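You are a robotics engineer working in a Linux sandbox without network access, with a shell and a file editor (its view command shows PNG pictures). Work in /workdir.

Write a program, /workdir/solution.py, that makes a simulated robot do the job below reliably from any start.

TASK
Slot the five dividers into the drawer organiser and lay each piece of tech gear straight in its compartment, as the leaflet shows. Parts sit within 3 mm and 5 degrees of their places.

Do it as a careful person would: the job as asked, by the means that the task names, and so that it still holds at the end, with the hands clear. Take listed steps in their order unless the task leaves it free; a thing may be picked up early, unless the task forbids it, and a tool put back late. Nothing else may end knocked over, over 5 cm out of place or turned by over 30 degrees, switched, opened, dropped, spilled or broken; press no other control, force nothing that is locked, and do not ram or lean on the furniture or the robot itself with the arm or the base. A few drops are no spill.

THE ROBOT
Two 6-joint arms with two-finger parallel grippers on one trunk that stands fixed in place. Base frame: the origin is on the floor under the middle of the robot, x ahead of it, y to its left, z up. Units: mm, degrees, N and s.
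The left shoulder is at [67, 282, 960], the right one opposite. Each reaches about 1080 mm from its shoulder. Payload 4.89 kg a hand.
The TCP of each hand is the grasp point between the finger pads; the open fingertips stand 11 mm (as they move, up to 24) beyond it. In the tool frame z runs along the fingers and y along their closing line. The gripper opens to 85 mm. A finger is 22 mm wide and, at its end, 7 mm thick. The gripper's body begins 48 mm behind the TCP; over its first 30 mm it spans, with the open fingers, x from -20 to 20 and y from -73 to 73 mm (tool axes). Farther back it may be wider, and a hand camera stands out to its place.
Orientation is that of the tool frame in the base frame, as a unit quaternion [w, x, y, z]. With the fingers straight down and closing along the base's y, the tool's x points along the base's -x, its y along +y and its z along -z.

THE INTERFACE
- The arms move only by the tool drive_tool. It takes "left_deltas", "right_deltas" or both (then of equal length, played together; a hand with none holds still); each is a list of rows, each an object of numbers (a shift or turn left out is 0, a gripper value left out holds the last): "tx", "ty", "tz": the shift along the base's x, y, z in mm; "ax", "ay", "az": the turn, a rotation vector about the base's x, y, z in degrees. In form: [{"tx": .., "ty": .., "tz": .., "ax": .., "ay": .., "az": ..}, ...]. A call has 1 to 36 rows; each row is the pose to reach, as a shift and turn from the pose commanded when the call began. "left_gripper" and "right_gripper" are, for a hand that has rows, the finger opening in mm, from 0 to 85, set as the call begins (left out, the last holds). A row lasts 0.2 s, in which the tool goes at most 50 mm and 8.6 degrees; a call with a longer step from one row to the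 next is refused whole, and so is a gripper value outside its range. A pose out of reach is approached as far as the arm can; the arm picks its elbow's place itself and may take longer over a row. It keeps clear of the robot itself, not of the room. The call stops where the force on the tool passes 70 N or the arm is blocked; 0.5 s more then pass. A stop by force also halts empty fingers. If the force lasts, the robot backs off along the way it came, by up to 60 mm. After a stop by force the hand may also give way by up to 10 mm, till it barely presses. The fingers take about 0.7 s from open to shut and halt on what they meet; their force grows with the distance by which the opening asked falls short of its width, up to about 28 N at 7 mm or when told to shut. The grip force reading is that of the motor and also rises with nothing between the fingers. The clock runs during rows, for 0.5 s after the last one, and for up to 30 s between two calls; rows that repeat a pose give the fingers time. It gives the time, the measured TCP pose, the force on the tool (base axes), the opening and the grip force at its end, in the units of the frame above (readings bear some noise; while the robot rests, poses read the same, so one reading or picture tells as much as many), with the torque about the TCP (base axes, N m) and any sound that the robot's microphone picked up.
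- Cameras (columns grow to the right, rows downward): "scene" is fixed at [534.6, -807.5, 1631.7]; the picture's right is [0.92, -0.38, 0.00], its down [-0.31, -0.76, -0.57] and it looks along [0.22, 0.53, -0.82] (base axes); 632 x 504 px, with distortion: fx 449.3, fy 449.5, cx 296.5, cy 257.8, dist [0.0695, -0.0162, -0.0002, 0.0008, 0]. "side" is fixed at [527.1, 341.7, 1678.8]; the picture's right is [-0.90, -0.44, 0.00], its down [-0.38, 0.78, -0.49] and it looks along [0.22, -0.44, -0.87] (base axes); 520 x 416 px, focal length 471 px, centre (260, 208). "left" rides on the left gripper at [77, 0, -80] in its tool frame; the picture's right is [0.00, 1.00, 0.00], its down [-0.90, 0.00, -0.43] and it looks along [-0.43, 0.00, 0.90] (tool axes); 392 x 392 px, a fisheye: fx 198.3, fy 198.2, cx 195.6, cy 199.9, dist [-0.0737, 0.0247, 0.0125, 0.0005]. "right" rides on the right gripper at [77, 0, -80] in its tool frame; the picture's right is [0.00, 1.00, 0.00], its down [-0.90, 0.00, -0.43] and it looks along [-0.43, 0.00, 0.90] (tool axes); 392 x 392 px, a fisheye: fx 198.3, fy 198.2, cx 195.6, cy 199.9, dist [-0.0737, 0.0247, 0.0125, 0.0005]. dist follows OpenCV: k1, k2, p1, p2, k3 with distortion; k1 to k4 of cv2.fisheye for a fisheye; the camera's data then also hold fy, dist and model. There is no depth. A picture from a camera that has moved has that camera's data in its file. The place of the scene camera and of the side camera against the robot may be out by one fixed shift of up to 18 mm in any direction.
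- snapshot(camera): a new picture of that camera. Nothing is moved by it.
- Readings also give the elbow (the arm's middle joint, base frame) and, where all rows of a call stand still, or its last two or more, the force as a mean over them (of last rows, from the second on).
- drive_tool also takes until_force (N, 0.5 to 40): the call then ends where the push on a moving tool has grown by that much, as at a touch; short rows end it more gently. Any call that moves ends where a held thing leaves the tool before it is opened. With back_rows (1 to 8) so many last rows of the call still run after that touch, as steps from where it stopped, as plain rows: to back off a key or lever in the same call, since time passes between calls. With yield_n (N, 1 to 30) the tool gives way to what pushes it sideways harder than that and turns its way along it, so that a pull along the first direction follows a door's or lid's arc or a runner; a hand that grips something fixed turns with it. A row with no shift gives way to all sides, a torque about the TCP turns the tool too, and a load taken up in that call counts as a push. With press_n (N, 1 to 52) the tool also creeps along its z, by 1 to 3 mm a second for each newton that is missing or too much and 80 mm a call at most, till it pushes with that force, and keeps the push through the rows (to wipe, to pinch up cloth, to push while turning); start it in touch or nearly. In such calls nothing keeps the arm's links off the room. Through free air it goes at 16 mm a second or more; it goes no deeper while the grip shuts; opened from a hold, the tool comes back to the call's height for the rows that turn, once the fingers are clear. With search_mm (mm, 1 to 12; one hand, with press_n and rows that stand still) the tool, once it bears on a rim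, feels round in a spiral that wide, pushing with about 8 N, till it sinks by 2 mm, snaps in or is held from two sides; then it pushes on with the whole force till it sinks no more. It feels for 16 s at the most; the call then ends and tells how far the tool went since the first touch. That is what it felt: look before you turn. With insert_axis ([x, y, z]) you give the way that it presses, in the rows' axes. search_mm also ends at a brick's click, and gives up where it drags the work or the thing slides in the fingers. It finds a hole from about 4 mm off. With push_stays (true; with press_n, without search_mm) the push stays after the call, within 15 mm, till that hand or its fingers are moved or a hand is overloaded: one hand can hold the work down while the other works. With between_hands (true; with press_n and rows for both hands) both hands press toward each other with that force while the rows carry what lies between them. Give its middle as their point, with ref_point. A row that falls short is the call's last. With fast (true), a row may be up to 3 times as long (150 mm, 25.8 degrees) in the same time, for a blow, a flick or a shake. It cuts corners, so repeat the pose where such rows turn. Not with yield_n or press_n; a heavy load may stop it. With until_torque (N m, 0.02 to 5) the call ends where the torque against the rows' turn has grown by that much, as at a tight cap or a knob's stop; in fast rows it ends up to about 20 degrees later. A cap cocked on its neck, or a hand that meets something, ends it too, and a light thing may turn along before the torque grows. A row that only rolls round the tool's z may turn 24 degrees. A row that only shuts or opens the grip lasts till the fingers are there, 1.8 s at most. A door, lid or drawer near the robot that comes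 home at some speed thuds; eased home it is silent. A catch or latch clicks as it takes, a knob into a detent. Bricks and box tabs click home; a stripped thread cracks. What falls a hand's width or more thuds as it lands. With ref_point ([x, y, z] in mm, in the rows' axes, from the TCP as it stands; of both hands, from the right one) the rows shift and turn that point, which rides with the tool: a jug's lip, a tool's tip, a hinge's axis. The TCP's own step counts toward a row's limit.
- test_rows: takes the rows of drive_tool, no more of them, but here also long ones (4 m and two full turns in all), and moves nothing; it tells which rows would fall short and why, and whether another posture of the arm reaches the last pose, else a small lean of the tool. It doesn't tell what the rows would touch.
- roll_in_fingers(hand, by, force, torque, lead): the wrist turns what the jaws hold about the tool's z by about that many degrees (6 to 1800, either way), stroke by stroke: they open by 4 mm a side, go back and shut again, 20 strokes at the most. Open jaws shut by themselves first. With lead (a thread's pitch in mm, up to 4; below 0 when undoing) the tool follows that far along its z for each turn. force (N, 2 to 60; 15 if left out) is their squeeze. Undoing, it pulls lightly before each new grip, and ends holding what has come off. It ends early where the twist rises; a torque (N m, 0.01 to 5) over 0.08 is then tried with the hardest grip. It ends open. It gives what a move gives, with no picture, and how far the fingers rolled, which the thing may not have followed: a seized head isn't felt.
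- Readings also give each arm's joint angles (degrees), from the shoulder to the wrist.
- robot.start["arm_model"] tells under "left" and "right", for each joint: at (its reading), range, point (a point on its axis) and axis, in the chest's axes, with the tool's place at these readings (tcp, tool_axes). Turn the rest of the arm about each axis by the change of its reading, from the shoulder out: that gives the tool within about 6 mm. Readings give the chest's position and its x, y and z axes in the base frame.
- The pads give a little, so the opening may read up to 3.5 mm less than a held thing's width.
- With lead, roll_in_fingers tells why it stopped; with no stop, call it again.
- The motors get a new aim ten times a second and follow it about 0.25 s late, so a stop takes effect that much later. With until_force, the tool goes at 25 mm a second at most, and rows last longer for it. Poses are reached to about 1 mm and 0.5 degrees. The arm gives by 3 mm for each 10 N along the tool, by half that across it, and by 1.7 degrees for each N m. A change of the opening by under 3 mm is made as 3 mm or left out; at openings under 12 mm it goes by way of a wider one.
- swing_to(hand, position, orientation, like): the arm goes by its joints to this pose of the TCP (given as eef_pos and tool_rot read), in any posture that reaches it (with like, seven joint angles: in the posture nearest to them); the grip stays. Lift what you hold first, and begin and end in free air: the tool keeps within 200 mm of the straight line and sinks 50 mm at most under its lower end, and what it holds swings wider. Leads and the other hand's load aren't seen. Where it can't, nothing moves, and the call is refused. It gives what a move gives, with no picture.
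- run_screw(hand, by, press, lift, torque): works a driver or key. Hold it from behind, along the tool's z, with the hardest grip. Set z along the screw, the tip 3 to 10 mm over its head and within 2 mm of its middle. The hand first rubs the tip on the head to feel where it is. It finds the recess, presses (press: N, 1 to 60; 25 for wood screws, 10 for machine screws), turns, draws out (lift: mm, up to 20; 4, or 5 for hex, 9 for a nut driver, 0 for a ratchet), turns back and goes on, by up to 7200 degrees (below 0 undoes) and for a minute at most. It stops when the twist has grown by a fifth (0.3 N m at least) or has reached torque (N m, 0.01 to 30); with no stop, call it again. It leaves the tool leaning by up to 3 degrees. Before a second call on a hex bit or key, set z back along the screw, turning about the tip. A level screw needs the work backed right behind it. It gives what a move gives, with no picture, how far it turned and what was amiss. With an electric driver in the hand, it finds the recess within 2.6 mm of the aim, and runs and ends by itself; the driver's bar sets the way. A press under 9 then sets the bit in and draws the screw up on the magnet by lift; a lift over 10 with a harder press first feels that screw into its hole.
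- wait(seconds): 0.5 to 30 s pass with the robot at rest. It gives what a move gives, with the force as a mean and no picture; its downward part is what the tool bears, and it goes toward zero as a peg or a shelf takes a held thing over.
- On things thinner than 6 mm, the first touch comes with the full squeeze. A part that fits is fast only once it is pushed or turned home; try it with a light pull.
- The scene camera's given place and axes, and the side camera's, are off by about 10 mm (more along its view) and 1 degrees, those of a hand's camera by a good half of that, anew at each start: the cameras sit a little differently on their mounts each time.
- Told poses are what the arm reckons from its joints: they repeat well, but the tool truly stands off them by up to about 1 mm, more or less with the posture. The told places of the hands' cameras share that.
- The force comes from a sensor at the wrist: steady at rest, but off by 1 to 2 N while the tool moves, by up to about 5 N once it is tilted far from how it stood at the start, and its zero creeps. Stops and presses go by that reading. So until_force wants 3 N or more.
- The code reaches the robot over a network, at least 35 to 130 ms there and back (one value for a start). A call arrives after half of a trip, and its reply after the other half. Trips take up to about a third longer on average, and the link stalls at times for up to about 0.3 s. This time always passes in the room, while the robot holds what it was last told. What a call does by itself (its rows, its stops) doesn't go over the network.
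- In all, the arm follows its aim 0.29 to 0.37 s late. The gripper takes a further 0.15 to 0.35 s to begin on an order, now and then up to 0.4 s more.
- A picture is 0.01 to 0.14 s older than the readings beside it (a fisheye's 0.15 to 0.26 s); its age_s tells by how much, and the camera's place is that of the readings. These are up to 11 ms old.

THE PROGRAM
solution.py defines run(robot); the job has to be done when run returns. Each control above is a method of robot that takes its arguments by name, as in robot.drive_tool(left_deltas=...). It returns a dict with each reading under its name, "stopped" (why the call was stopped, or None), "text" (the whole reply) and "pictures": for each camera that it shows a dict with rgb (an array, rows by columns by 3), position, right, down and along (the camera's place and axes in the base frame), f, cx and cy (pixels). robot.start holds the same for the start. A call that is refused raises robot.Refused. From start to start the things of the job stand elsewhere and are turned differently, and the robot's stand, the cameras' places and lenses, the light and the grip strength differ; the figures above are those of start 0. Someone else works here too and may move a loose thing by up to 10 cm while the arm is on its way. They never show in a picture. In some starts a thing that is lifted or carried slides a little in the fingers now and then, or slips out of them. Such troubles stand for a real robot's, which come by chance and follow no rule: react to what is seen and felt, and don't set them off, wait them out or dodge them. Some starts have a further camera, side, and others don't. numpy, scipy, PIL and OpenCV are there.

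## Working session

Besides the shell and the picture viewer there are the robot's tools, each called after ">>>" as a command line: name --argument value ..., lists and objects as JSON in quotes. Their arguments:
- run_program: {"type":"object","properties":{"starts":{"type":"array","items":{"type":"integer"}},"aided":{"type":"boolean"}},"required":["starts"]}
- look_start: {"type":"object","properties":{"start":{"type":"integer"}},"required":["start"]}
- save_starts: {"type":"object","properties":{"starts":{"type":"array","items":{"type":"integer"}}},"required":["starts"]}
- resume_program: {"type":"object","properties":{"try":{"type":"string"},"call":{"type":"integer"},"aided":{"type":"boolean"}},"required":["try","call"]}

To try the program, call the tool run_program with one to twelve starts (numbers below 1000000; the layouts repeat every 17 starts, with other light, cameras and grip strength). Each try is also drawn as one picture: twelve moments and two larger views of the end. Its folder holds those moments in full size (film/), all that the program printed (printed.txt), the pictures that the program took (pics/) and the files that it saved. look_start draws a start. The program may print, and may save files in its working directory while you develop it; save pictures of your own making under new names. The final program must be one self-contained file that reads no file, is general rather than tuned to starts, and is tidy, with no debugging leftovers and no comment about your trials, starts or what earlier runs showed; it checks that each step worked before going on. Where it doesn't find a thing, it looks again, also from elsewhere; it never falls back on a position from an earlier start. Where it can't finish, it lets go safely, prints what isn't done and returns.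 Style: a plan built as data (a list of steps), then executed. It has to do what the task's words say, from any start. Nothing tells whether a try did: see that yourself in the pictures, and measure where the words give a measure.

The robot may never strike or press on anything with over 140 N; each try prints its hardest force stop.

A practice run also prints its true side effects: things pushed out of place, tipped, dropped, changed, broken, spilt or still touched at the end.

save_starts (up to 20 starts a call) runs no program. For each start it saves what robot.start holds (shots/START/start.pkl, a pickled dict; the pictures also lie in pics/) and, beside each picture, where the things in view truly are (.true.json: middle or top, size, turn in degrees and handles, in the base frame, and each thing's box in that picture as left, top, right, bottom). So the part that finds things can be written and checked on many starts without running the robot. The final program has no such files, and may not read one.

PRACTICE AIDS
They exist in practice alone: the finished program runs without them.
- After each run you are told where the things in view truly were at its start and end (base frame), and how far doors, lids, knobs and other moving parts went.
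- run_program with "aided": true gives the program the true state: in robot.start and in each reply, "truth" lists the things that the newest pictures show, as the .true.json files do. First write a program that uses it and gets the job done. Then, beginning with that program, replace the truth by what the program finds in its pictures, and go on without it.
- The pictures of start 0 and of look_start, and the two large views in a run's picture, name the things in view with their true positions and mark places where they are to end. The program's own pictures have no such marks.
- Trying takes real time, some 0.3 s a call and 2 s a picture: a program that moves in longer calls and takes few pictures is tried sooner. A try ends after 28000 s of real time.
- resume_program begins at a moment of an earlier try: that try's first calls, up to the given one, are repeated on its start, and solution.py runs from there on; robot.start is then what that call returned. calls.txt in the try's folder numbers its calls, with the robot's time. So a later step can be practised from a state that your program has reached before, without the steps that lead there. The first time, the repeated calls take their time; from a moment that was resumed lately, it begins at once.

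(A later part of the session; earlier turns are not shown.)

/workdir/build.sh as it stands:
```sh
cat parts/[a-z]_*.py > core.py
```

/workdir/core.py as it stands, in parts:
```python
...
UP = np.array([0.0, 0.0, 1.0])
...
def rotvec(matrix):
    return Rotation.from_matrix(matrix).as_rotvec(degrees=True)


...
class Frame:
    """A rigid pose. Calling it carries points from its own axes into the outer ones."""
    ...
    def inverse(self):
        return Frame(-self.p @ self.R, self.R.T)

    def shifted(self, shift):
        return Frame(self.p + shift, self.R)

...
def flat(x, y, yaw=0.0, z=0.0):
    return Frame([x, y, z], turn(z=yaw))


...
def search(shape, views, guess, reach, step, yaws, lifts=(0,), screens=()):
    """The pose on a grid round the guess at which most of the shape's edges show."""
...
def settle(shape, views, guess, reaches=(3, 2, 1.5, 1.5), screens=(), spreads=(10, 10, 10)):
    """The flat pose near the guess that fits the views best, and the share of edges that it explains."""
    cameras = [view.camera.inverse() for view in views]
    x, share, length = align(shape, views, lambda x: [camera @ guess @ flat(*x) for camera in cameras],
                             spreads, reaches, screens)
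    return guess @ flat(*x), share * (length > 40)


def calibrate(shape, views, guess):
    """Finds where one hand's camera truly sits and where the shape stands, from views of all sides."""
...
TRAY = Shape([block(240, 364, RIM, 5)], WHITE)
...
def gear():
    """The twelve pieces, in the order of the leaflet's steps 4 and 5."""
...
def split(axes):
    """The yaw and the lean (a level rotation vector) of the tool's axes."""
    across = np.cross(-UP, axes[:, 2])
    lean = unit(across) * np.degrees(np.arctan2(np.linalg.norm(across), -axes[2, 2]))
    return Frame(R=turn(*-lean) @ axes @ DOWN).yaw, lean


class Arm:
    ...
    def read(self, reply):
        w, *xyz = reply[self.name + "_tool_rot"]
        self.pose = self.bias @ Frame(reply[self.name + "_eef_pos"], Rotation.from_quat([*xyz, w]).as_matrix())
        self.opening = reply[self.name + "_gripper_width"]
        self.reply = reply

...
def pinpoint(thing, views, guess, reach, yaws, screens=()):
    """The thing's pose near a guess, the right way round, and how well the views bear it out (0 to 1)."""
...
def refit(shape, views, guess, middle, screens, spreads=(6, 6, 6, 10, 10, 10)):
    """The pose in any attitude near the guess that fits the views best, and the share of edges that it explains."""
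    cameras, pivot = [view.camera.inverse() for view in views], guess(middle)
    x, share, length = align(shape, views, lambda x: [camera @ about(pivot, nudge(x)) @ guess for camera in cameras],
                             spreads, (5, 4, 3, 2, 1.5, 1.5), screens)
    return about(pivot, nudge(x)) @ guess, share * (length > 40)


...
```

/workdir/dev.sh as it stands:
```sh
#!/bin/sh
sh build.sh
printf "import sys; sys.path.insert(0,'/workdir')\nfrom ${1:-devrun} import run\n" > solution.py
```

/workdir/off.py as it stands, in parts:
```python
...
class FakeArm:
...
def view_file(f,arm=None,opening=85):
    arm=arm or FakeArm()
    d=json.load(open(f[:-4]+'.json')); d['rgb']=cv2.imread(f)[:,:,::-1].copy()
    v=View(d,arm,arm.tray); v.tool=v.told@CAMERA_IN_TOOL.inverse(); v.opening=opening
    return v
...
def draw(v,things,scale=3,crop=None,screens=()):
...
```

>>> run_program --starts '[1]' --aided true

```text
start 1: the program ran to its end; ended at 3106 s after 1113 calls; force stops 0; side effects: none; picture: runs/029_start1/film.png
truly, at the start (base frame, mm): drawer organiser middle [725.0, -197.0, 757.0], turned -89.0 degrees; long divider middle [878.0, -286.0, 758.0], turned -91.0 degrees; long divider middle [902.0, -286.0, 758.0], turned -91.0 degrees; short divider middle [926.0, -287.0, 758.0], turned -91.0 degrees; short divider middle [950.0, -287.0, 758.0], turned -91.0 degrees; short divider middle [974.0, -287.0, 758.0], turned -91.0 degrees; pink travel mouse middle [724.0, -450.0, 755.0], turned -23.0 degrees; green clip microphone carton middle [631.0, 73.0, 757.0], turned -85.0 degrees; purple power bank middle [743.0, 62.0, 752.0], turned -179.0 degrees; mini shotgun microphone middle [829.0, -647.0, 757.0], turned 97.0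 degrees; white watch strap carton middle [875.0, 53.0, 752.0], turned -32.0 degrees; folded red tripod middle [841.0, -478.0, 753.0], turned 95.0 degrees; blue phone clamp middle [992.0, 171.0, 756.0], turned -110.0 degrees; orange battery case middle [763.0, -635.0, 750.0], turned 76.0 degrees; grey action camera middle [1030.0, -535.0, 761.0], turned -107.0 degrees; yellow card safe middle [827.0, 152.0, 750.0], turned 148.0 degrees
truly, at the end (base frame, mm): drawer organiser middle [726.0, -195.0, 757.0], turned -89.0 degrees; long divider middle [694.0, -196.0, 758.0], turned -89.0 degrees; long divider middle [757.0, -195.0, 758.0], turned -89.0 degrees; short divider middle [724.0, -131.0, 758.0], turned -179.0 degrees; short divider middle [726.0, -196.0, 758.0], turned -179.0 degrees; short divider middle [727.0, -260.0, 758.0], turned 1.0 degrees; pink travel mouse middle [649.0, -74.0, 759.0], turned -89.0 degrees; green clip microphone carton middle [797.0, -72.0, 761.0], turned -89.0 degrees; purple power bank middle [803.0, -317.0, 756.0], turned -89.0 degrees; mini shotgun microphone middle [654.0, -318.0, 761.0], turned -89.0 degrees; white watch strap carton middle [722.0, -74.0, 756.0], turned -90.0 degrees; folded red tripod middle [728.0, -314.0, 757.0], turned -89.0 degrees; blue phone clamp middle [649.0, -164.0, 760.0], turned -179.0 degrees; orange battery case middle [800.0, -162.0, 754.0], turned -179.0 degrees; grey action camera middle [652.0, -228.0, 765.0], turned 1.0 degrees; yellow card safe middle [800.0, -226.0, 754.0], turned -179.0 degrees
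Couldn't lay in the earbud case: too many attempts have failed
Couldn't check the earbud case: too many attempts have failed
Not in place: earbud case
```

```bash
cd /workdir && ls runs/029_start1 runs/029_start1/film | head -40; ls runs/029_start1/pics | wc -l; cat runs/029_start1/printed.txt; sed -n '1,3p' runs/029_start1/calls.txt | cut -c1-200
```

```text
runs/029_start1:
calls.txt
film
film.png
pics
printed.txt
solution.py

runs/029_start1/film:
00_0s.png
01_57s.png
02_150s.png
03_245s.png
04_488s.png
05_757s.png
06_1044s.png
07_1292s.png
08_1795s.png
09_2213s.png
10_2874s.png
11_3106s.png
714
Couldn't lay in the earbud case: too many attempts have failed
Couldn't check the earbud case: too many attempts have failed
Not in place: earbud case
1 4.0 s drive_tool
2 7.2 s drive_tool
3 7.3 s snapshot
```

View /workdir/runs/029_start1/film.png

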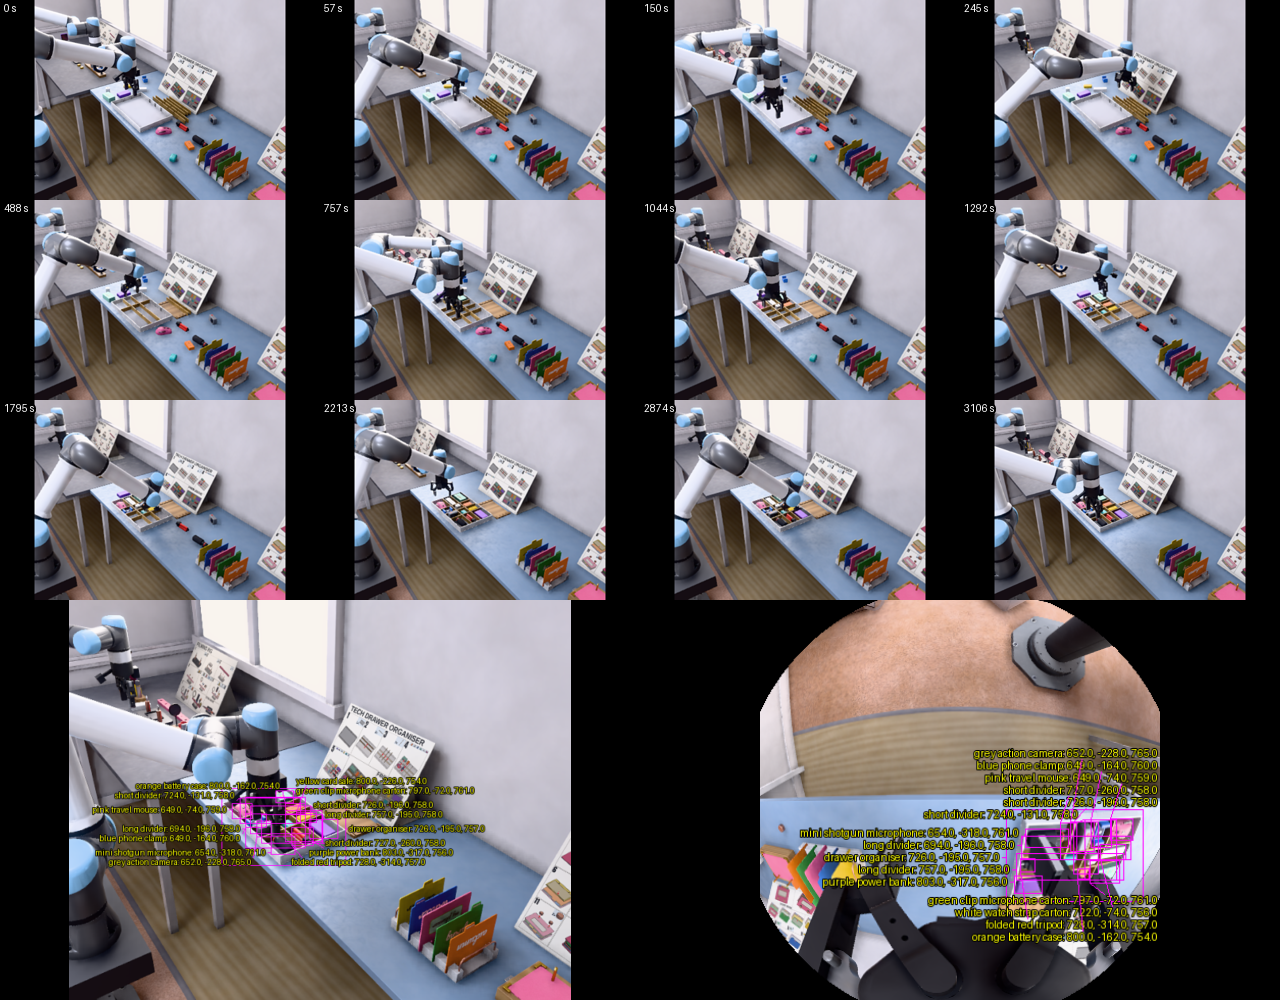

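```bash
cd /workdir; ls runs/029_start1/pics | grep png | awk 'NR%12==0' | tr '\n' ' '; echo; awk '{print $1,$2,$4}' runs/029_start1/calls.txt | awk '$2>1150 && $2<1900' | awk '{printf "%s%s ", ($3=="snapshot"?"S":"d"), ($3=="snapshot"?$1:"")}' | cut -c1-1500
```

```text
027_right.png 071_left.png 1008_right.png 1043_right.png 1080_right.png 1115_right.png 1152_right.png 1185_right.png 159_right.png 200_right.png 241_right.png 281_right.png 328_left.png 367_left.png 410_right.png 456_left.png 493_left.png 532_right.png 572_right.png 612_right.png 659_right.png 698_right.png 746_right.png 793_right.png 831_right.png 868_right.png 901_right.png 932_right.png 972_right.png 
d S438 d d d d S443 d S445 d S447 d S449 d S451 d S453 d S455 d d d d S460 d d S463 d d d S467 d S469 d d d d d S475 d d d d S480 d d S483 d d S486 d d S489 d d S492 d d S495 d S497 d S499 d S501 d d d d d d d d S510 d S512 d S514 d S516 d S518 d d d d d d d d S527 d S529 d S531 d S533 d S535 d d d d d d d d S544 d S546 d S548 d S550 d S552 d d d d d d d d S561 d S563 d S565 d S567 d S569 d d d d d d d d S578 d S580 d S582 d S584 d S586 d d d d d d d d S595 d S597 d S599 d S601 d S603 d d d d d d d d S612 d S614 d S616 d S618 d S620 d d d d d d d d S629 d S631 d S633 d S635 d S637 d d d d d d d d S646 d S648 d S650 d S652 d S654 d d d d d d d d S663 d S665 d S667 d S669 d S671 d d d d d d d d d d S682 d S684 d d d d d S690 d d 
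```

```bash
cd /workdir && ls runs/029_start1/pics | grep png | sort -n | awk -F_ '$1>=480 && $1<=600' | tr '\n' ' '; cat mont.py
```

```text
480_left.png 482_left.png 484_left.png 486_left.png 488_left.png 491_left.png 493_left.png 499_left.png 501_left.png 503_left.png 505_left.png 507_left.png 509_left.png 511_left.png 516_left.png 519_left.png 524_right.png 526_right.png 532_right.png 537_right.png 540_right.png 543_right.png 546_right.png 550_right.png 553_right.png 555_right.png 557_right.png 559_right.png 568_right.png 570_right.png 572_right.png 574_right.png 577_right.png 586_right.png 588_right.png 590_right.png 592_right.png 594_right.png import sys,cv2,numpy as np
def mont(files,out,scale=2,cols=2):
    ims=[cv2.resize(cv2.imread(f) if isinstance(f,str) else f,None,fx=scale,fy=scale,interpolation=cv2.INTER_CUBIC) for f in files]
    h=max(i.shape[0] for i in ims); w=max(i.shape[1] for i in ims)
    rows=(len(ims)+cols-1)//cols
    o=np.zeros((rows*h,cols*w,3),np.uint8)
    for k,i in enumerate(ims): o[k//cols*h:k//cols*h+i.shape[0],k%cols*w:k%cols*w+i.shape[1]]=i
    cv2.imwrite(out,o)
if __name__=='__main__': mont(sys.argv[4:],sys.argv[1],float(sys.argv[2]),int(sys.argv[3]))
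```

```bash
cd /workdir && P=runs/029_start1/pics; python mont.py v/m.png 1 4 $P/524_right.png $P/532_right.png $P/537_right.png $P/540_right.png $P/543_right.png $P/546_right.png $P/550_right.png $P/553_right.png $P/568_right.png $P/570_right.png $P/586_right.png $P/588_right.png
```

```text
(no output)
```

View /workdir/v/m.png

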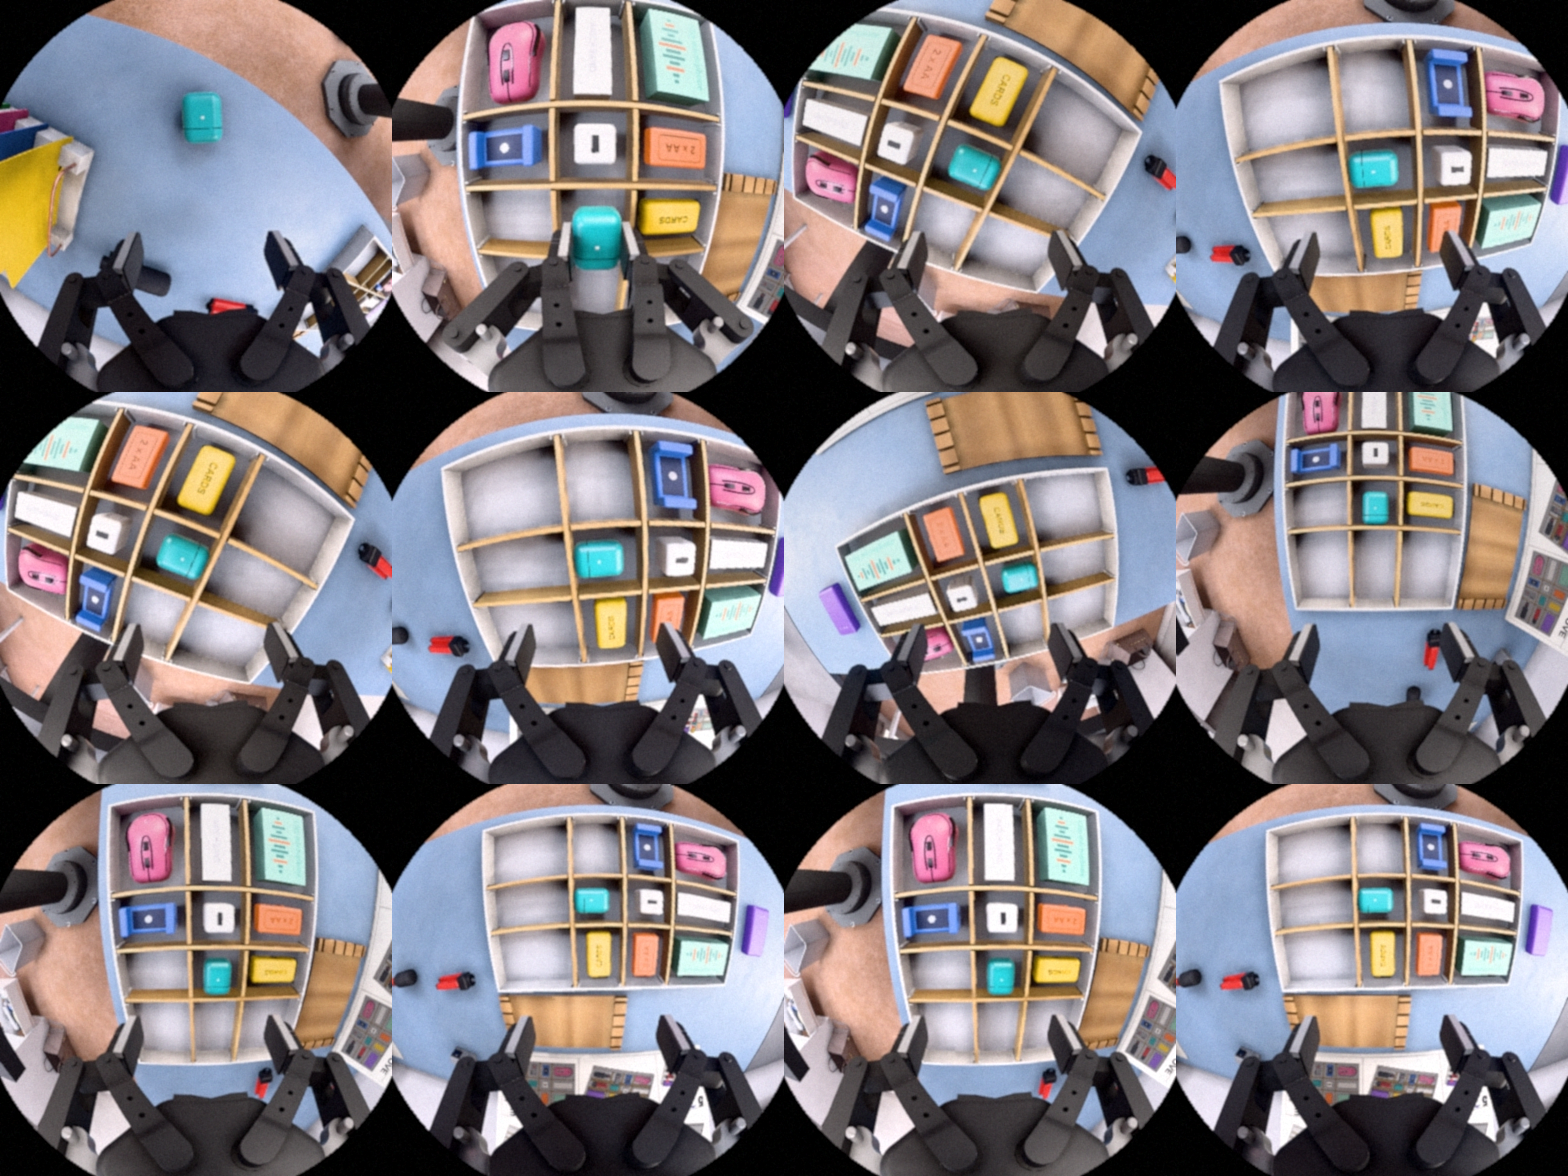

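```bash
cd /workdir && cat > t35.py <<'EOF'
from off import *
core.TAG=core.NOTE=lambda *a,**k:None
P='runs/029_start1/pics/'
files=sorted([f for f in glob.glob(P+'*_right.png')],key=lambda f:int(f.split('/')[-1].split('_')[0]))
num=lambda f:int(f.split('/')[-1].split('_')[0])
a=FakeArm()
cal=[f for f in files if 0<num(f)<40]; print([num(f) for f in cal])
V=[view_file(f,a) for f in cal[1:12]]
mount,tray,share=calibrate(TRAY,V,flat(725,-197,1,740)); print(mount.p,rotvec(mount.R),tray.p,tray.yaw,share)
a.mount=mount; a.tray=tray
pickle.dump((mount.p,mount.R),open('v/mount29.pkl','wb'))
th=gear()[7]
def vf(n,o=85): return view_file(P+f'{n:03d}_right.png',a,o)
for ns in ((537,540),(543,546,550,553,555,557,559),(568,570,572,574,577),(586,588,590,592,594),(659,)):
    V=[vf(n) for n in ns]; t,sh=settle(TRAY,V,tray,(4,3,2,1.5))
    p,b=pinpoint(th,V,t@th.place,9,(-4,0,4)); d=(t@th.place).inverse()@p
    print(ns,t.p.round(1),round(sh,2),d.p.round(1),round(d.yaw,1),round(b,2))
    if ns[0]==537: ims=[draw(v,[(th.shape,p)],5,(p.p,40)) for v in V]
v=vf(524)
c=v.camera; g=Frame([*c.p[:2],740]); 
p,b=pinpoint(th,[v],g,30,range(0,360,6)); print(p.p,p.yaw,b); ims.append(draw(v,[(th.shape,p)],5,(p.p,40)))
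v2=vf(526,46); p2,b=settle(th.shape,[v2],p,(5,4,3,2)); print(p2.p,p2.yaw,b,v2.tool.p,split(v2.tool.R)); ims.append(draw(v2,[(th.shape,p)],5,(p.p,40)))
v3=vf(532,32); print(v3.tool.p,split(v3.tool.R),(t@th.place).p)
cv2.imwrite('v/m.png',np.hstack(ims))
EOF
python t35.py
```

```text
[4, 12, 15, 17, 20, 22, 25, 27, 30, 34, 37]
[ -6.04938454   1.87769419 -16.95514142] [-0.02773751  0.11386234  0.22457571] [ 725.18573038 -196.75813555  740.        ] 0.6687386317407509 0.9927670962693785
(537, 540) [ 725.4 -195.9  740. ] 1.0 [8.4 0.5 0. ] 0.3 0.86
(543, 546, 550, 553, 555, 557, 559) [ 725.3 -195.9  740. ] 1.0 [8.2 0.4 0. ] -0.2 0.73
(568, 570, 572, 574, 577) [ 725.3 -195.9  740. ] 1.0 [8.8 0.8 0. ] -1.4 0.71
(586, 588, 590, 592, 594) [ 725.3 -196.   740. ] 1.0 [8.8 0.7 0. ] -1.2 0.65
(659,) [ 725.4 -195.6  740. ] 1.0 [9.7 0.1 0. ] 0.2 0.77
[ 629.48878606 -665.67907756  740.        ] 32.64517689823366 0.8137966218963472
[ 629.30118368 -665.79469888  740.        ] 32.881122561826295 0.847508499988335 [ 638.85307176 -659.27507188  810.90471297] (np.float64(32.20297457820298), array([-5.25009356,  8.36420701,  0.        ]))
[ 726.30137152 -230.90875841  812.47941056] (np.float64(-88.80233135024052), array([ 9.81081153, -0.06143227,  0.        ])) [ 726.02881174 -227.59704519  744.        ]
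```

View /workdir/v/m.png

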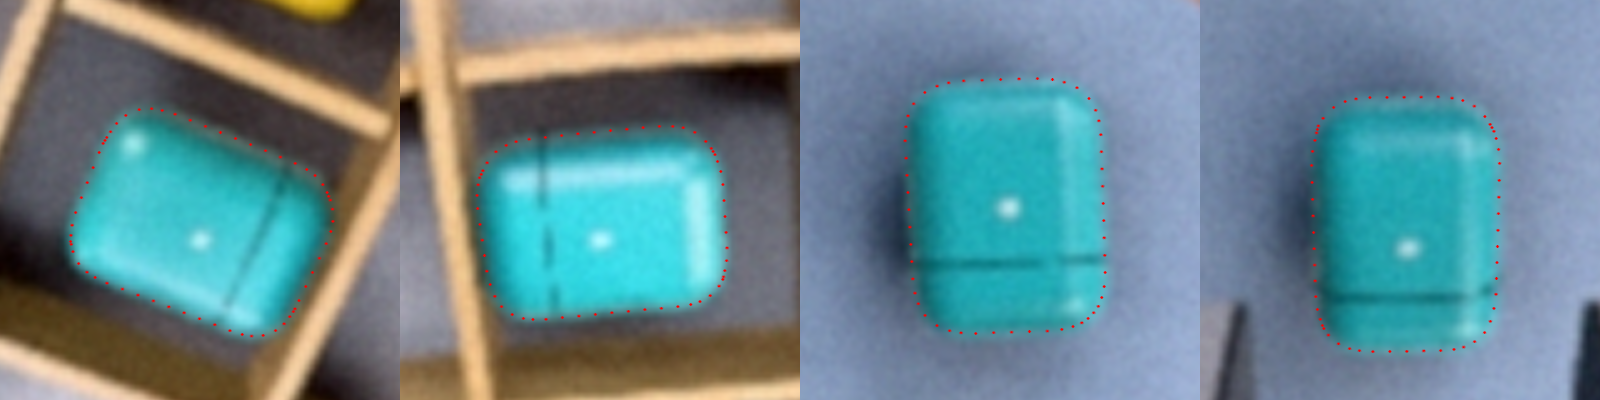

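```bash
cd /workdir && cat >> t35.py <<'EOF'
print(open('runs/029_start1/calls.txt').read().split('\n')[466:484])
v3=vf(532,31); exp=(t@th.place).shifted(42*UP)
ims=[draw(v3,[(th.shape,exp)],6,(exp(th.middle),60))]
q,sh=refit(th.shape,[v3],exp,th.middle,()); d=exp.inverse()@q; print(d(th.middle)-th.middle,rotvec(d.R),sh)
ims.append(draw(v3,[(th.shape,q)],6,(exp(th.middle),60)))
print('take', (p.inverse()@v2.tool@Frame([0,0,45/0.985])).p, 'hold', (exp.inverse()@v3.tool).p)
cv2.imwrite('v/m.png',np.hstack(ims))
EOF
python t35.py | tail -3
```

```text
['467 1226.9 s snapshot', '468 1230.6 s drive_tool', '469 1230.7 s snapshot', '470 1234.8 s drive_tool', '471 1237.4 s drive_tool', '472 1238.7 s drive_tool', '473 1244.0 s drive_tool', '474 1247.5 s drive_tool', '475 1247.6 s snapshot', '476 1251.6 s drive_tool', '477 1253.7 s drive_tool', '478 1255.8 s drive_tool', '479 1260.7 s drive_tool', '480 1260.8 s snapshot', '481 1265.9 s drive_tool', '482 1268.3 s drive_tool', '483 1268.3 s snapshot', '484 1274.0 s drive_tool']
[-0.59381224  0.26102875  2.14107701] [4.90185384 8.07615231 2.35112436] 0.9579544811096277
take [ 3.50671571  0.41328318 25.90872855] hold [ 3.31622647  0.2106544  26.47941056]
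```

View /workdir/v/m.png

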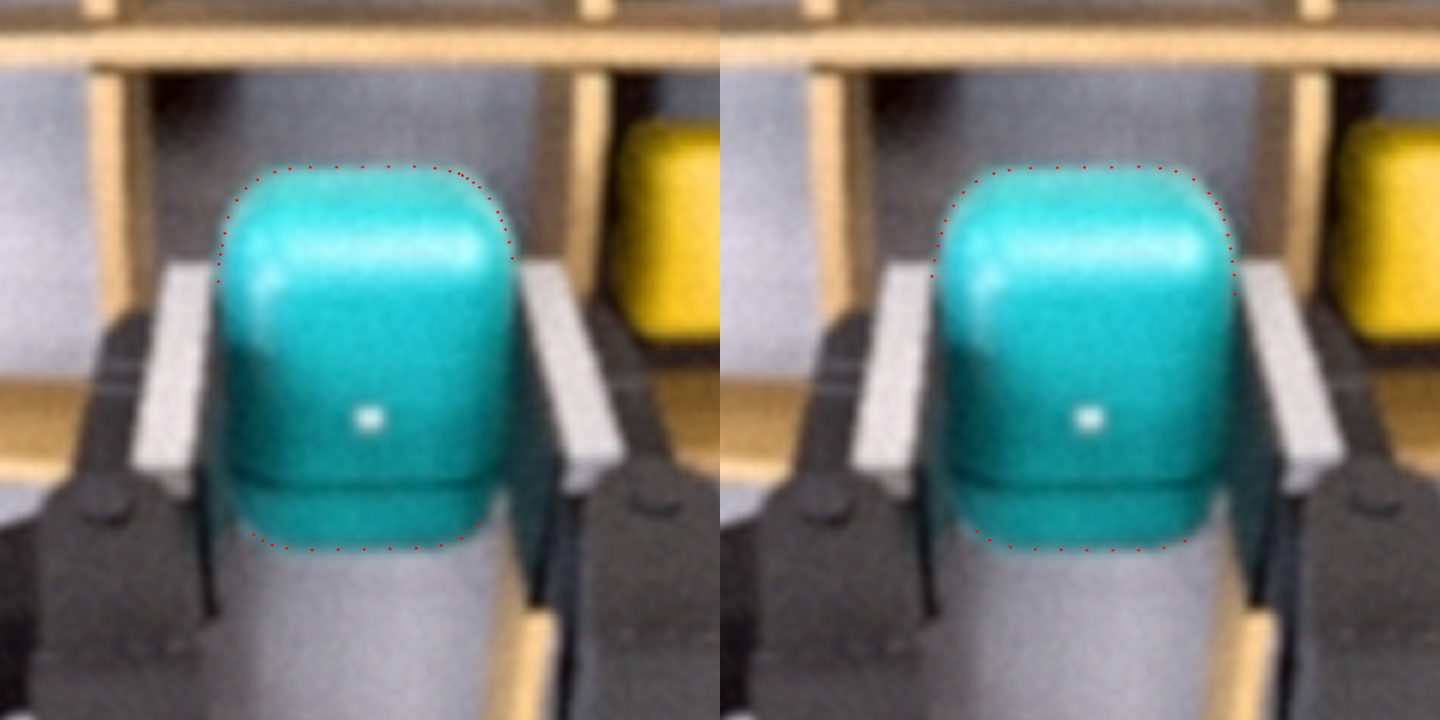

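```bash
cd /workdir && python - <<'EOF'
import re,glob,collections
R=collections.defaultdict(list)
for f in sorted(glob.glob('runs/02[01]_*/log.txt')):
    name=None
    for l in open(f):
        m=re.match(r'\[\d+\] ([a-z ]+?)( \d)? \[\(',l)
        if m: name=m.group(1); hand=l.split("'")[1][0]
        m=re.search(r'closed False \[.*?\] ([\d.]+) ([\d.]+) ([\d.]+)',l)
        if m: R[name].append(f"{hand}{float(m.group(1))-float(m.group(2)):+.1f}/{float(m.group(2)):.0f}")
for k,v in R.items(): print(k,' '.join(v[:14]))
EOF
grep -h -E "release|down" runs/026_start13/log.txt | cut -c1-100 | head -30
```

```text
long divider r-0.1/4 r-0.1/4 r+0.0/4 r+0.0/4 r-0.2/4 r-0.2/4 r+0.0/4 r+0.0/4 r+0.0/4 r+0.1/4 r+0.1/4 r+0.0/4 r+0.0/4 r+0.0/4
short divider r-0.1/4 r-0.1/4 r+0.1/28 r-0.1/4 r-0.1/4 r-4.0/4 r-0.1/4 r+0.0/4 r+0.0/4 r+0.0/4 r-0.2/4 r-0.2/4 r-0.2/4 r+0.0/4
green carton l-0.9/50 r-0.9/50 r-0.4/50 l-0.8/50 l-0.8/50 r-1.0/50
white carton l-0.4/30 l-0.4/30 l-0.5/30 l-0.4/30
mouse r-0.8/56 r-0.7/56 l-11.9/44 r-0.7/56 r-0.8/56
battery case r-0.2/33 r-0.2/33 r-0.2/33 r-0.3/33
charger l-0.1/30 r+0.0/30 l+0.0/30 r+0.0/30
phone clamp l+0.0/32 l+0.0/32 l+1.2/32 r-0.1/32
card safe r+0.0/32 l+0.0/32 r+0.0/32 r-0.1/32
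earbud case r+0.0/32 r+0.0/32 r+0.0/32 r-0.1/32
action camera r+0.0/26 r+0.0/26 l+0.0/26 r+0.0/26 r+0.0/26 r-0.2/26
power bank l+0.3/50 r+0.3/50 l+0.0/50 r+0.0/50 r+0.0/50 l+0.2/50 r+0.2/50
tripod r+0.0/26 r+0.0/26 r+0.0/26 r-0.2/26
microphone r-0.1/35 r-0.2/35 r-0.2/35 r+0.0/35
[14]   down [ 0.6 -0.1 -0.2] 52.0
[14]   release 52.2 1.8
[54]   down [ 0.8 -0.   0.1] 32.8
[54]   release 33.0 0.4
[75]   down [ 0.5 -0.2  0.2] 30.0
[75]   release 30.2 1.9
[97]   down [ 0.4 -0.3 -0.1] 32.0
[97]   release 32.2 0.8
[119]   down [0.1 0.  2.4] 32.0
[119]   release 32.2 0.8
[141]   down [0.5 0.1 0.7] 32.0
[141]   release 32.2 0.9
[163]   down [0.5 0.4 4.5] 26.0
[164]   down [0.5 0.3 4.5] 26.0
[164]   release 26.2 15.0
[182]   down [ 0.7 -0.   0.1] 26.0
[182]   release 26.2 0.9
[202]   down [0.8 0.1 0.3] 50.4
[202]   release 50.6 15.0
[219]   down [0.  0.  0.1] 50.0
[219]   release 50.2 2.8
[257]   down [0.3 0.1 2.4] 50.0
[257]   release 50.2 2.8
[278]   down [ 0.  -0.3  0.3] 26.0
[278]   release 26.2 3.8
[318]   down [ 0.6 -0.  -0.2] 34.8
[318]   release 35.0 10.3
```

```bash
cd /workdir && cat > exp8.py <<'EOF'
import numpy as np
def run(robot):
    def show(tag,r): print(tag,np.round(r['right_eef_pos'],1).tolist(),r['right_gripper_width'],r['right_finger_force'],np.round(r['right_force'],1).tolist(),r.get('stopped'))
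    show('start',robot.start)
    r=robot.drive_tool(right_deltas=[{}]*6,right_gripper=robot.start['right_gripper_width']+1.4); show('open',r); print(r['text'][:400])
    for k in range(5):
        r=robot.drive_tool(right_deltas=[dict(ty=-1.7,tz=9.8)]*3); show('up',r)
    robot.snapshot(camera='right')
EOF
sh dev.sh exp8
```

```text
(no output)
```

>>> resume_program --try "029_start1" --call 476 --aided true

```text
start 1: the program ran to its end; ended at 1260 s after 7 calls; force stops 0; side effects: org earbuds is still touched; picture: runs/030_start1/film.png
truly, at the start (base frame, mm): drawer organiser middle [725.0, -197.0, 757.0], turned -89.0 degrees; long divider middle [878.0, -286.0, 758.0], turned -91.0 degrees; long divider middle [902.0, -286.0, 758.0], turned -91.0 degrees; short divider middle [926.0, -287.0, 758.0], turned -91.0 degrees; short divider middle [950.0, -287.0, 758.0], turned -91.0 degrees; short divider middle [974.0, -287.0, 758.0], turned -91.0 degrees; pink travel mouse middle [724.0, -450.0, 755.0], turned -23.0 degrees; green clip microphone carton middle [631.0, 73.0, 757.0], turned -85.0 degrees; purple power bank middle [743.0, 62.0, 752.0], turned -179.0 degrees; mini shotgun microphone middle [829.0, -647.0, 757.0], turned 97.0 degrees; white watch strap carton middle [875.0, 53.0, 752.0], turned -32.0 degrees; folded red tripod middle [841.0, -478.0, 753.0], turned 95.0 degrees; blue phone clamp middle [992.0, 171.0, 756.0], turned -110.0 degrees; orange battery case middle [763.0, -635.0, 750.0], turned 76.0 degrees; grey action camera middle [1030.0, -535.0, 761.0], turned -107.0 degrees; yellow card safe middle [827.0, 152.0, 750.0], turned 148.0 degrees
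truly, at the end (base frame, mm): drawer organiser middle [725.0, -196.0, 757.0], turned -89.0 degrees; long divider middle [694.0, -197.0, 758.0], turned -89.0 degrees; long divider middle [757.0, -196.0, 758.0], turned -89.0 degrees; short divider middle [724.0, -132.0, 758.0], turned -179.0 degrees; short divider middle [725.0, -196.0, 758.0], turned -179.0 degrees; short divider middle [726.0, -261.0, 758.0], turned 1.0 degrees; pink travel mouse middle [649.0, -74.0, 759.0], turned -89.0 degrees; green clip microphone carton middle [797.0, -73.0, 761.0], turned -89.0 degrees; purple power bank middle [743.0, 62.0, 752.0], turned -179.0 degrees; mini shotgun microphone middle [829.0, -647.0, 757.0], turned 97.0 degrees; white watch strap carton middle [722.0, -75.0, 756.0], turned -90.0 degrees; folded red tripod middle [841.0, -478.0, 753.0], turned 95.0 degrees; blue phone clamp middle [649.0, -165.0, 760.0], turned -179.0 degrees; orange battery case middle [800.0, -163.0, 754.0], turned -179.0 degrees; grey action camera middle [1030.0, -535.0, 761.0], turned -107.0 degrees; yellow card safe middle [800.0, -227.0, 754.0], turned -179.0 degrees
start [725.7, -230.5, 772.7] 31.9 18.7 [1.7, 0.1, -0.3] stopped in row 17 (right hand): the force on the tool changed by as much as was asked; the commanded pose now lies on the row's line, as far along as the tool got
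open [725.4, -230.6, 773.2] 31.9 8.8 [1.4, 0.0, 0.7] None
t: 1253.7
left_eef_pos: [499.7, 500.9, 990.9]
left_tool_rot: [-0.002, 0.001, 1.0, 0.002]
left_force: [-0.2, -0.2, 0.3]
left_mean force: [-0.15, -0.1, 0.38]
left_wrist_torque: [0.04, -0.04, -0.01]
left_gripper_width: 84.7
left_finger_force: 0.0
left_joint angles: [-27.7, -4.7, 0.0, 117.3, 112.6, 90.3, -27.9]
left_elbow: [32.0, 397.9, 1384.2]
right_eef_pos: [725.4, -230.6, 773.2]
right_tool_rot: [-0
up [725.5, -232.3, 781.9] 31.9 8.9 [1.6, -0.3, -1.6] None
up [725.9, -233.8, 791.7] 31.9 8.6 [2.0, 0.0, -1.7] None
up [726.2, -235.2, 801.9] 31.9 8.9 [1.5, -0.6, -1.2] None
up [726.2, -237.5, 811.6] 31.9 8.7 [1.6, 0.3, -1.6] None
up [726.3, -238.8, 821.5] 31.9 9.6 [1.5, -0.2, -1.3] None
```

```bash
cd /workdir && cat > exp8.py <<'EOF'
import numpy as np
def run(robot):
    def ask(w,n=6):
        r=robot.drive_tool(right_deltas=[{}]*n,right_gripper=w); return f"{w}:{r['right_gripper_width']}/{r['right_finger_force']}"
    for w in (33,33.4,33.8,34.2,34.6,35,35.5,36,37):
        print(ask(22),ask(w),ask(w,10))
    print(ask(22),ask(36),ask(33),ask(22),ask(36.5),ask(33.4),ask(22),ask(37),ask(34))
    print(ask(22),ask(30),ask(33.4),ask(22),ask(33.4),ask(34),ask(34.5),ask(35),ask(36.5))
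EOF
sh dev.sh exp8
```

```text
(no output)
```

>>> resume_program --try "029_start1" --call 476 --aided true

```text
start 1: the program ran to its end; ended at 1352 s after 45 calls; force stops 0; side effects: org long0 is still touched; org long1 is still touched; picture: runs/031_start1/film.png
truly, at the start (base frame, mm): drawer organiser middle [725.0, -197.0, 757.0], turned -89.0 degrees; long divider middle [878.0, -286.0, 758.0], turned -91.0 degrees; long divider middle [902.0, -286.0, 758.0], turned -91.0 degrees; short divider middle [926.0, -287.0, 758.0], turned -91.0 degrees; short divider middle [950.0, -287.0, 758.0], turned -91.0 degrees; short divider middle [974.0, -287.0, 758.0], turned -91.0 degrees; pink travel mouse middle [724.0, -450.0, 755.0], turned -23.0 degrees; green clip microphone carton middle [631.0, 73.0, 757.0], turned -85.0 degrees; purple power bank middle [743.0, 62.0, 752.0], turned -179.0 degrees; mini shotgun microphone middle [829.0, -647.0, 757.0], turned 97.0 degrees; white watch strap carton middle [875.0, 53.0, 752.0], turned -32.0 degrees; folded red tripod middle [841.0, -478.0, 753.0], turned 95.0 degrees; blue phone clamp middle [992.0, 171.0, 756.0], turned -110.0 degrees; orange battery case middle [763.0, -635.0, 750.0], turned 76.0 degrees; grey action camera middle [1030.0, -535.0, 761.0], turned -107.0 degrees; yellow card safe middle [827.0, 152.0, 750.0], turned 148.0 degrees
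truly, at the end (base frame, mm): drawer organiser middle [725.0, -196.0, 757.0], turned -89.0 degrees; long divider middle [693.0, -197.0, 758.0], turned -89.0 degrees; long divider middle [757.0, -196.0, 758.0], turned -89.0 degrees; short divider middle [724.0, -132.0, 758.0], turned -179.0 degrees; short divider middle [725.0, -196.0, 758.0], turned -179.0 degrees; short divider middle [726.0, -261.0, 758.0], turned 1.0 degrees; pink travel mouse middle [649.0, -74.0, 759.0], turned -89.0 degrees; green clip microphone carton middle [797.0, -73.0, 761.0], turned -89.0 degrees; purple power bank middle [743.0, 62.0, 752.0], turned -179.0 degrees; mini shotgun microphone middle [829.0, -647.0, 757.0], turned 97.0 degrees; white watch strap carton middle [722.0, -75.0, 756.0], turned -90.0 degrees; folded red tripod middle [841.0, -478.0, 753.0], turned 95.0 degrees; blue phone clamp middle [649.0, -165.0, 760.0], turned -179.0 degrees; orange battery case middle [800.0, -163.0, 754.0], turned -179.0 degrees; grey action camera middle [1030.0, -535.0, 761.0], turned -107.0 degrees; yellow card safe middle [800.0, -227.0, 754.0], turned -179.0 degrees
22:31.9/19.1 33:31.9/10.4 33:31.9/10.1
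22:31.9/21.2 33.4:31.9/8.4 33.4:31.9/9.3
22:31.9/21.2 33.8:33.6/0.1 33.8:33.6/0.0
22:31.9/20.2 34.2:34.1/0.0 34.2:34.1/0.1
22:31.9/19.6 34.6:34.1/0.0 34.6:34.1/0.0
22:31.9/19.6 35:34.1/0.1 35:34.1/0.0
22:31.9/20.3 35.5:34.8/0.0 35.5:34.3/0.1
22:31.9/19.0 36:34.3/0.1 36:34.3/0.0
22:31.9/19.3 37:35.5/0.0 37:35.5/0.1
22:31.9/21.1 36:34.3/0.1 33:34.3/0.1 22:31.9/18.7 36.5:34.3/0.0 33.4:34.3/0.2 22:31.9/18.9 37:35.5/0.0 34:35.5/0.0
22:31.9/20.7 30:31.9/21.6 33.4:31.9/8.4 22:31.9/20.9 33.4:34.1/0.1 34:34.1/0.1 34.5:34.1/0.1 35:34.1/0.0 36.5:35.3/0.0
```

```bash
cd /workdir && cat > exp8.py <<'EOF'
import numpy as np
def run(robot):
    def ask(w,n=6):
        r=robot.drive_tool(right_deltas=[{}]*n,right_gripper=w); return f"{w}:{r['right_gripper_width']}/{r['right_finger_force']}"
    for a,b in ((38,33),(39,33),(40,33),(38,32.6),(39,32.6),(39,32.3),(39,33.4),(39,33),(39,33)):
        print(ask(22),ask(a),ask(b))
    for k in range(5):
        r=robot.drive_tool(right_deltas=[dict(ty=-1.2,tz=7)]*3); print(r['right_gripper_width'],r['right_finger_force'],r['right_force'],end='; ')
    robot.drive_tool(right_deltas=[dict(tz=30)]*3); robot.snapshot(camera='right'); print()
    for b in (32.6,32.8,33,33.2,33.4,33.6,33.8,34): print(*[(ask(a),ask(b))[1] for a in (38,39,40)],end=' | ')
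EOF
sh dev.sh exp8
```

```text
(no output)
```

>>> resume_program --try "029_start1" --call 476 --aided true

```text
start 1: the program ran to its end; ended at 1425 s after 82 calls; force stops 0; side effects: none; picture: runs/032_start1/film.png
truly, at the start (base frame, mm): drawer organiser middle [725.0, -197.0, 757.0], turned -89.0 degrees; long divider middle [878.0, -286.0, 758.0], turned -91.0 degrees; long divider middle [902.0, -286.0, 758.0], turned -91.0 degrees; short divider middle [926.0, -287.0, 758.0], turned -91.0 degrees; short divider middle [950.0, -287.0, 758.0], turned -91.0 degrees; short divider middle [974.0, -287.0, 758.0], turned -91.0 degrees; pink travel mouse middle [724.0, -450.0, 755.0], turned -23.0 degrees; green clip microphone carton middle [631.0, 73.0, 757.0], turned -85.0 degrees; purple power bank middle [743.0, 62.0, 752.0], turned -179.0 degrees; mini shotgun microphone middle [829.0, -647.0, 757.0], turned 97.0 degrees; white watch strap carton middle [875.0, 53.0, 752.0], turned -32.0 degrees; folded red tripod middle [841.0, -478.0, 753.0], turned 95.0 degrees; blue phone clamp middle [992.0, 171.0, 756.0], turned -110.0 degrees; orange battery case middle [763.0, -635.0, 750.0], turned 76.0 degrees; grey action camera middle [1030.0, -535.0, 761.0], turned -107.0 degrees; yellow card safe middle [827.0, 152.0, 750.0], turned 148.0 degrees
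truly, at the end (base frame, mm): drawer organiser middle [725.0, -196.0, 757.0], turned -89.0 degrees; long divider middle [693.0, -198.0, 758.0], turned -89.0 degrees; long divider middle [757.0, -196.0, 758.0], turned -89.0 degrees; short divider middle [724.0, -132.0, 758.0], turned -179.0 degrees; short divider middle [725.0, -197.0, 758.0], turned -179.0 degrees; short divider middle [726.0, -262.0, 758.0], turned 1.0 degrees; pink travel mouse middle [649.0, -74.0, 759.0], turned -89.0 degrees; green clip microphone carton middle [796.0, -73.0, 761.0], turned -89.0 degrees; purple power bank middle [743.0, 62.0, 752.0], turned -179.0 degrees; mini shotgun microphone middle [829.0, -647.0, 757.0], turned 97.0 degrees; white watch strap carton middle [722.0, -75.0, 756.0], turned -90.0 degrees; folded red tripod middle [841.0, -478.0, 753.0], turned 95.0 degrees; blue phone clamp middle [648.0, -165.0, 760.0], turned -179.0 degrees; orange battery case middle [800.0, -163.0, 754.0], turned -179.0 degrees; grey action camera middle [1030.0, -535.0, 761.0], turned -107.0 degrees; yellow card safe middle [799.0, -227.0, 754.0], turned -179.0 degrees
22:31.9/19.1 38:36.0/0.0 33:33.1/0.1
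22:31.9/19.7 39:37.2/0.1 33:31.9/9.7
22:31.9/21.2 40:37.7/0.0 33:34.1/0.0
22:31.9/20.3 38:36.0/0.1 32.6:32.9/0.1
22:31.9/20.0 39:37.2/0.0 32.6:34.1/0.0
22:31.9/19.9 39:36.7/0.1 32.3:31.9/9.9
22:31.9/20.4 39:37.2/0.0 33.4:33.1/0.0
22:31.9/18.9 39:36.7/0.1 33:34.1/0.0
22:31.9/19.5 39:36.7/0.1 33:34.3/0.2
34.8 0.2 [1.0, 1.7, -3.3]; 31.9 0.5 [1.1, 0.2, -1.8]; 31.9 0.1 [1.7, -0.2, -1.5]; 31.9 0.0 [1.3, 0.4, -1.0]; 31.9 0.1 [1.3, 0.4, -1.2]; 
32.6:32.9/0.0 32.6:32.9/0.0 32.6:32.9/0.1 | 32.8:32.9/0.0 32.8:32.9/0.1 32.8:32.9/0.1 | 33:32.9/0.0 33:32.9/0.2 33:32.9/0.1 | 33.2:32.9/0.1 33.2:32.9/0.1 33.2:32.9/0.0 | 33.4:34.1/0.1 33.4:34.1/0.0 33.4:34.1/0.1 | 33.6:34.1/0.2 33.6:34.1/0.2 33.6:34.1/0.0 | 33.8:34.1/0.0 33.8:34.1/0.1 33.8:34.1/0.1 | 34:34.1/0.1 34:34.1/0.0 34:34.1/0.0 |
```

```bash
cd /workdir && grep -n "withdraw(" old/core_ctx6.py | head; for r in 021_start2 021_start7 021_start10 020_start4; do grep -A1 -E "^\[[0-9]+\]   down" runs/$r/log.txt | grep tray | sed 's/.*tray //' | tr -s ' ' | tail -13 | cut -d']' -f1 | tr '\n' ' '; echo; done
cat > exp8.py <<'EOF'
import numpy as np
def run(robot):
    def ask(w,n=6):
        r=robot.drive_tool(right_deltas=[{}]*n,right_gripper=w); return f"{w:.1f}:{r['right_gripper_width']}/{r['right_finger_force']}"
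    def up():
        f0=robot.wait(seconds=1)['right_force'][2]; out=[]
        for k in range(3):
            r=robot.drive_tool(right_deltas=[dict(ty=-0.7,tz=4)]*4); T=robot.snapshot(camera='right')['truth']
            out.append((r['right_gripper_width'],round(r['right_force'][2]-f0,1),[t['centre'][2] for t in T if 'organiser' in t['name'] or 'long' in t['name']]))
        print(out)
        robot.drive_tool(right_deltas=[dict(ty=2.1,tz=-12)]*4)
    for w in (33.9,33.9,34.4,35.5,37):
        print(ask(22),ask(w)); up()
    print(ask(22),ask(38),ask(32.8)); up()
    print(ask(34)); robot.drive_tool(right_deltas=[dict(ty=-8,tz=45)]*3)
    for a in (20,20.4,20.8,29.5,30,30.5): print(*[(ask(10),ask(a),ask(a+2))[1:]],end=' ')
EOF
sh dev.sh exp8
```

```text
720:    def withdraw(self, opening, distance=50):
1463:            arm.withdraw(grasp.opening)
1493:            taker.withdraw(second.opening, 110)
1496:        giver.withdraw(first.width + 20, 140)
1525:        self.busy.withdraw(max(self.held.width, self.busy.opening) + 3.5)
1581:                arm.withdraw(0)
1627:                arm.withdraw(arm.opening + 4)
[0.3 0.5 0.  [0.3 0.6 0.  [-2. 2.1 0.  [0.1 0.2 0.  [ 0.1 -0.9 0.  [ 0.4 -1.1 0.  [ 0.2 -0.9 0.  [ 0.1 -0.9 0.  [ 0. -0.6 0.  [ 0. -0.6 0.  [ 0.1 -0.7 0.  [-0.1 -0.8 0.  
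[0.6 0.8 0.  [-0.2 0.1 0.  [-0.4 0.2 0.  [0.7 0.2 0.  [0.9 0.3 0.  [-0.4 -2.8 0.  [0.4 0.2 0.  [0.4 0.2 0.  [0.3 0.4 0.  [1.3 0.5 0.  [0.6 0.3 0.  [-0.6 0. 0.  
[-0.3 -0.4 0.  [-0.2 -0.7 0.  [ 0.1 -0.6 0.  [-0.4 1. 0.  [-0.1 1. 0.  [ 0.3 -0.3 0.  [0.1 1. 0.  [-0.2 1.7 0.  [-0.2 0. 0.  [0.1 0.8 0.  [0.3 0.4 0.  [0.4 0.3 0.  [0.2 0.2 0.  
```

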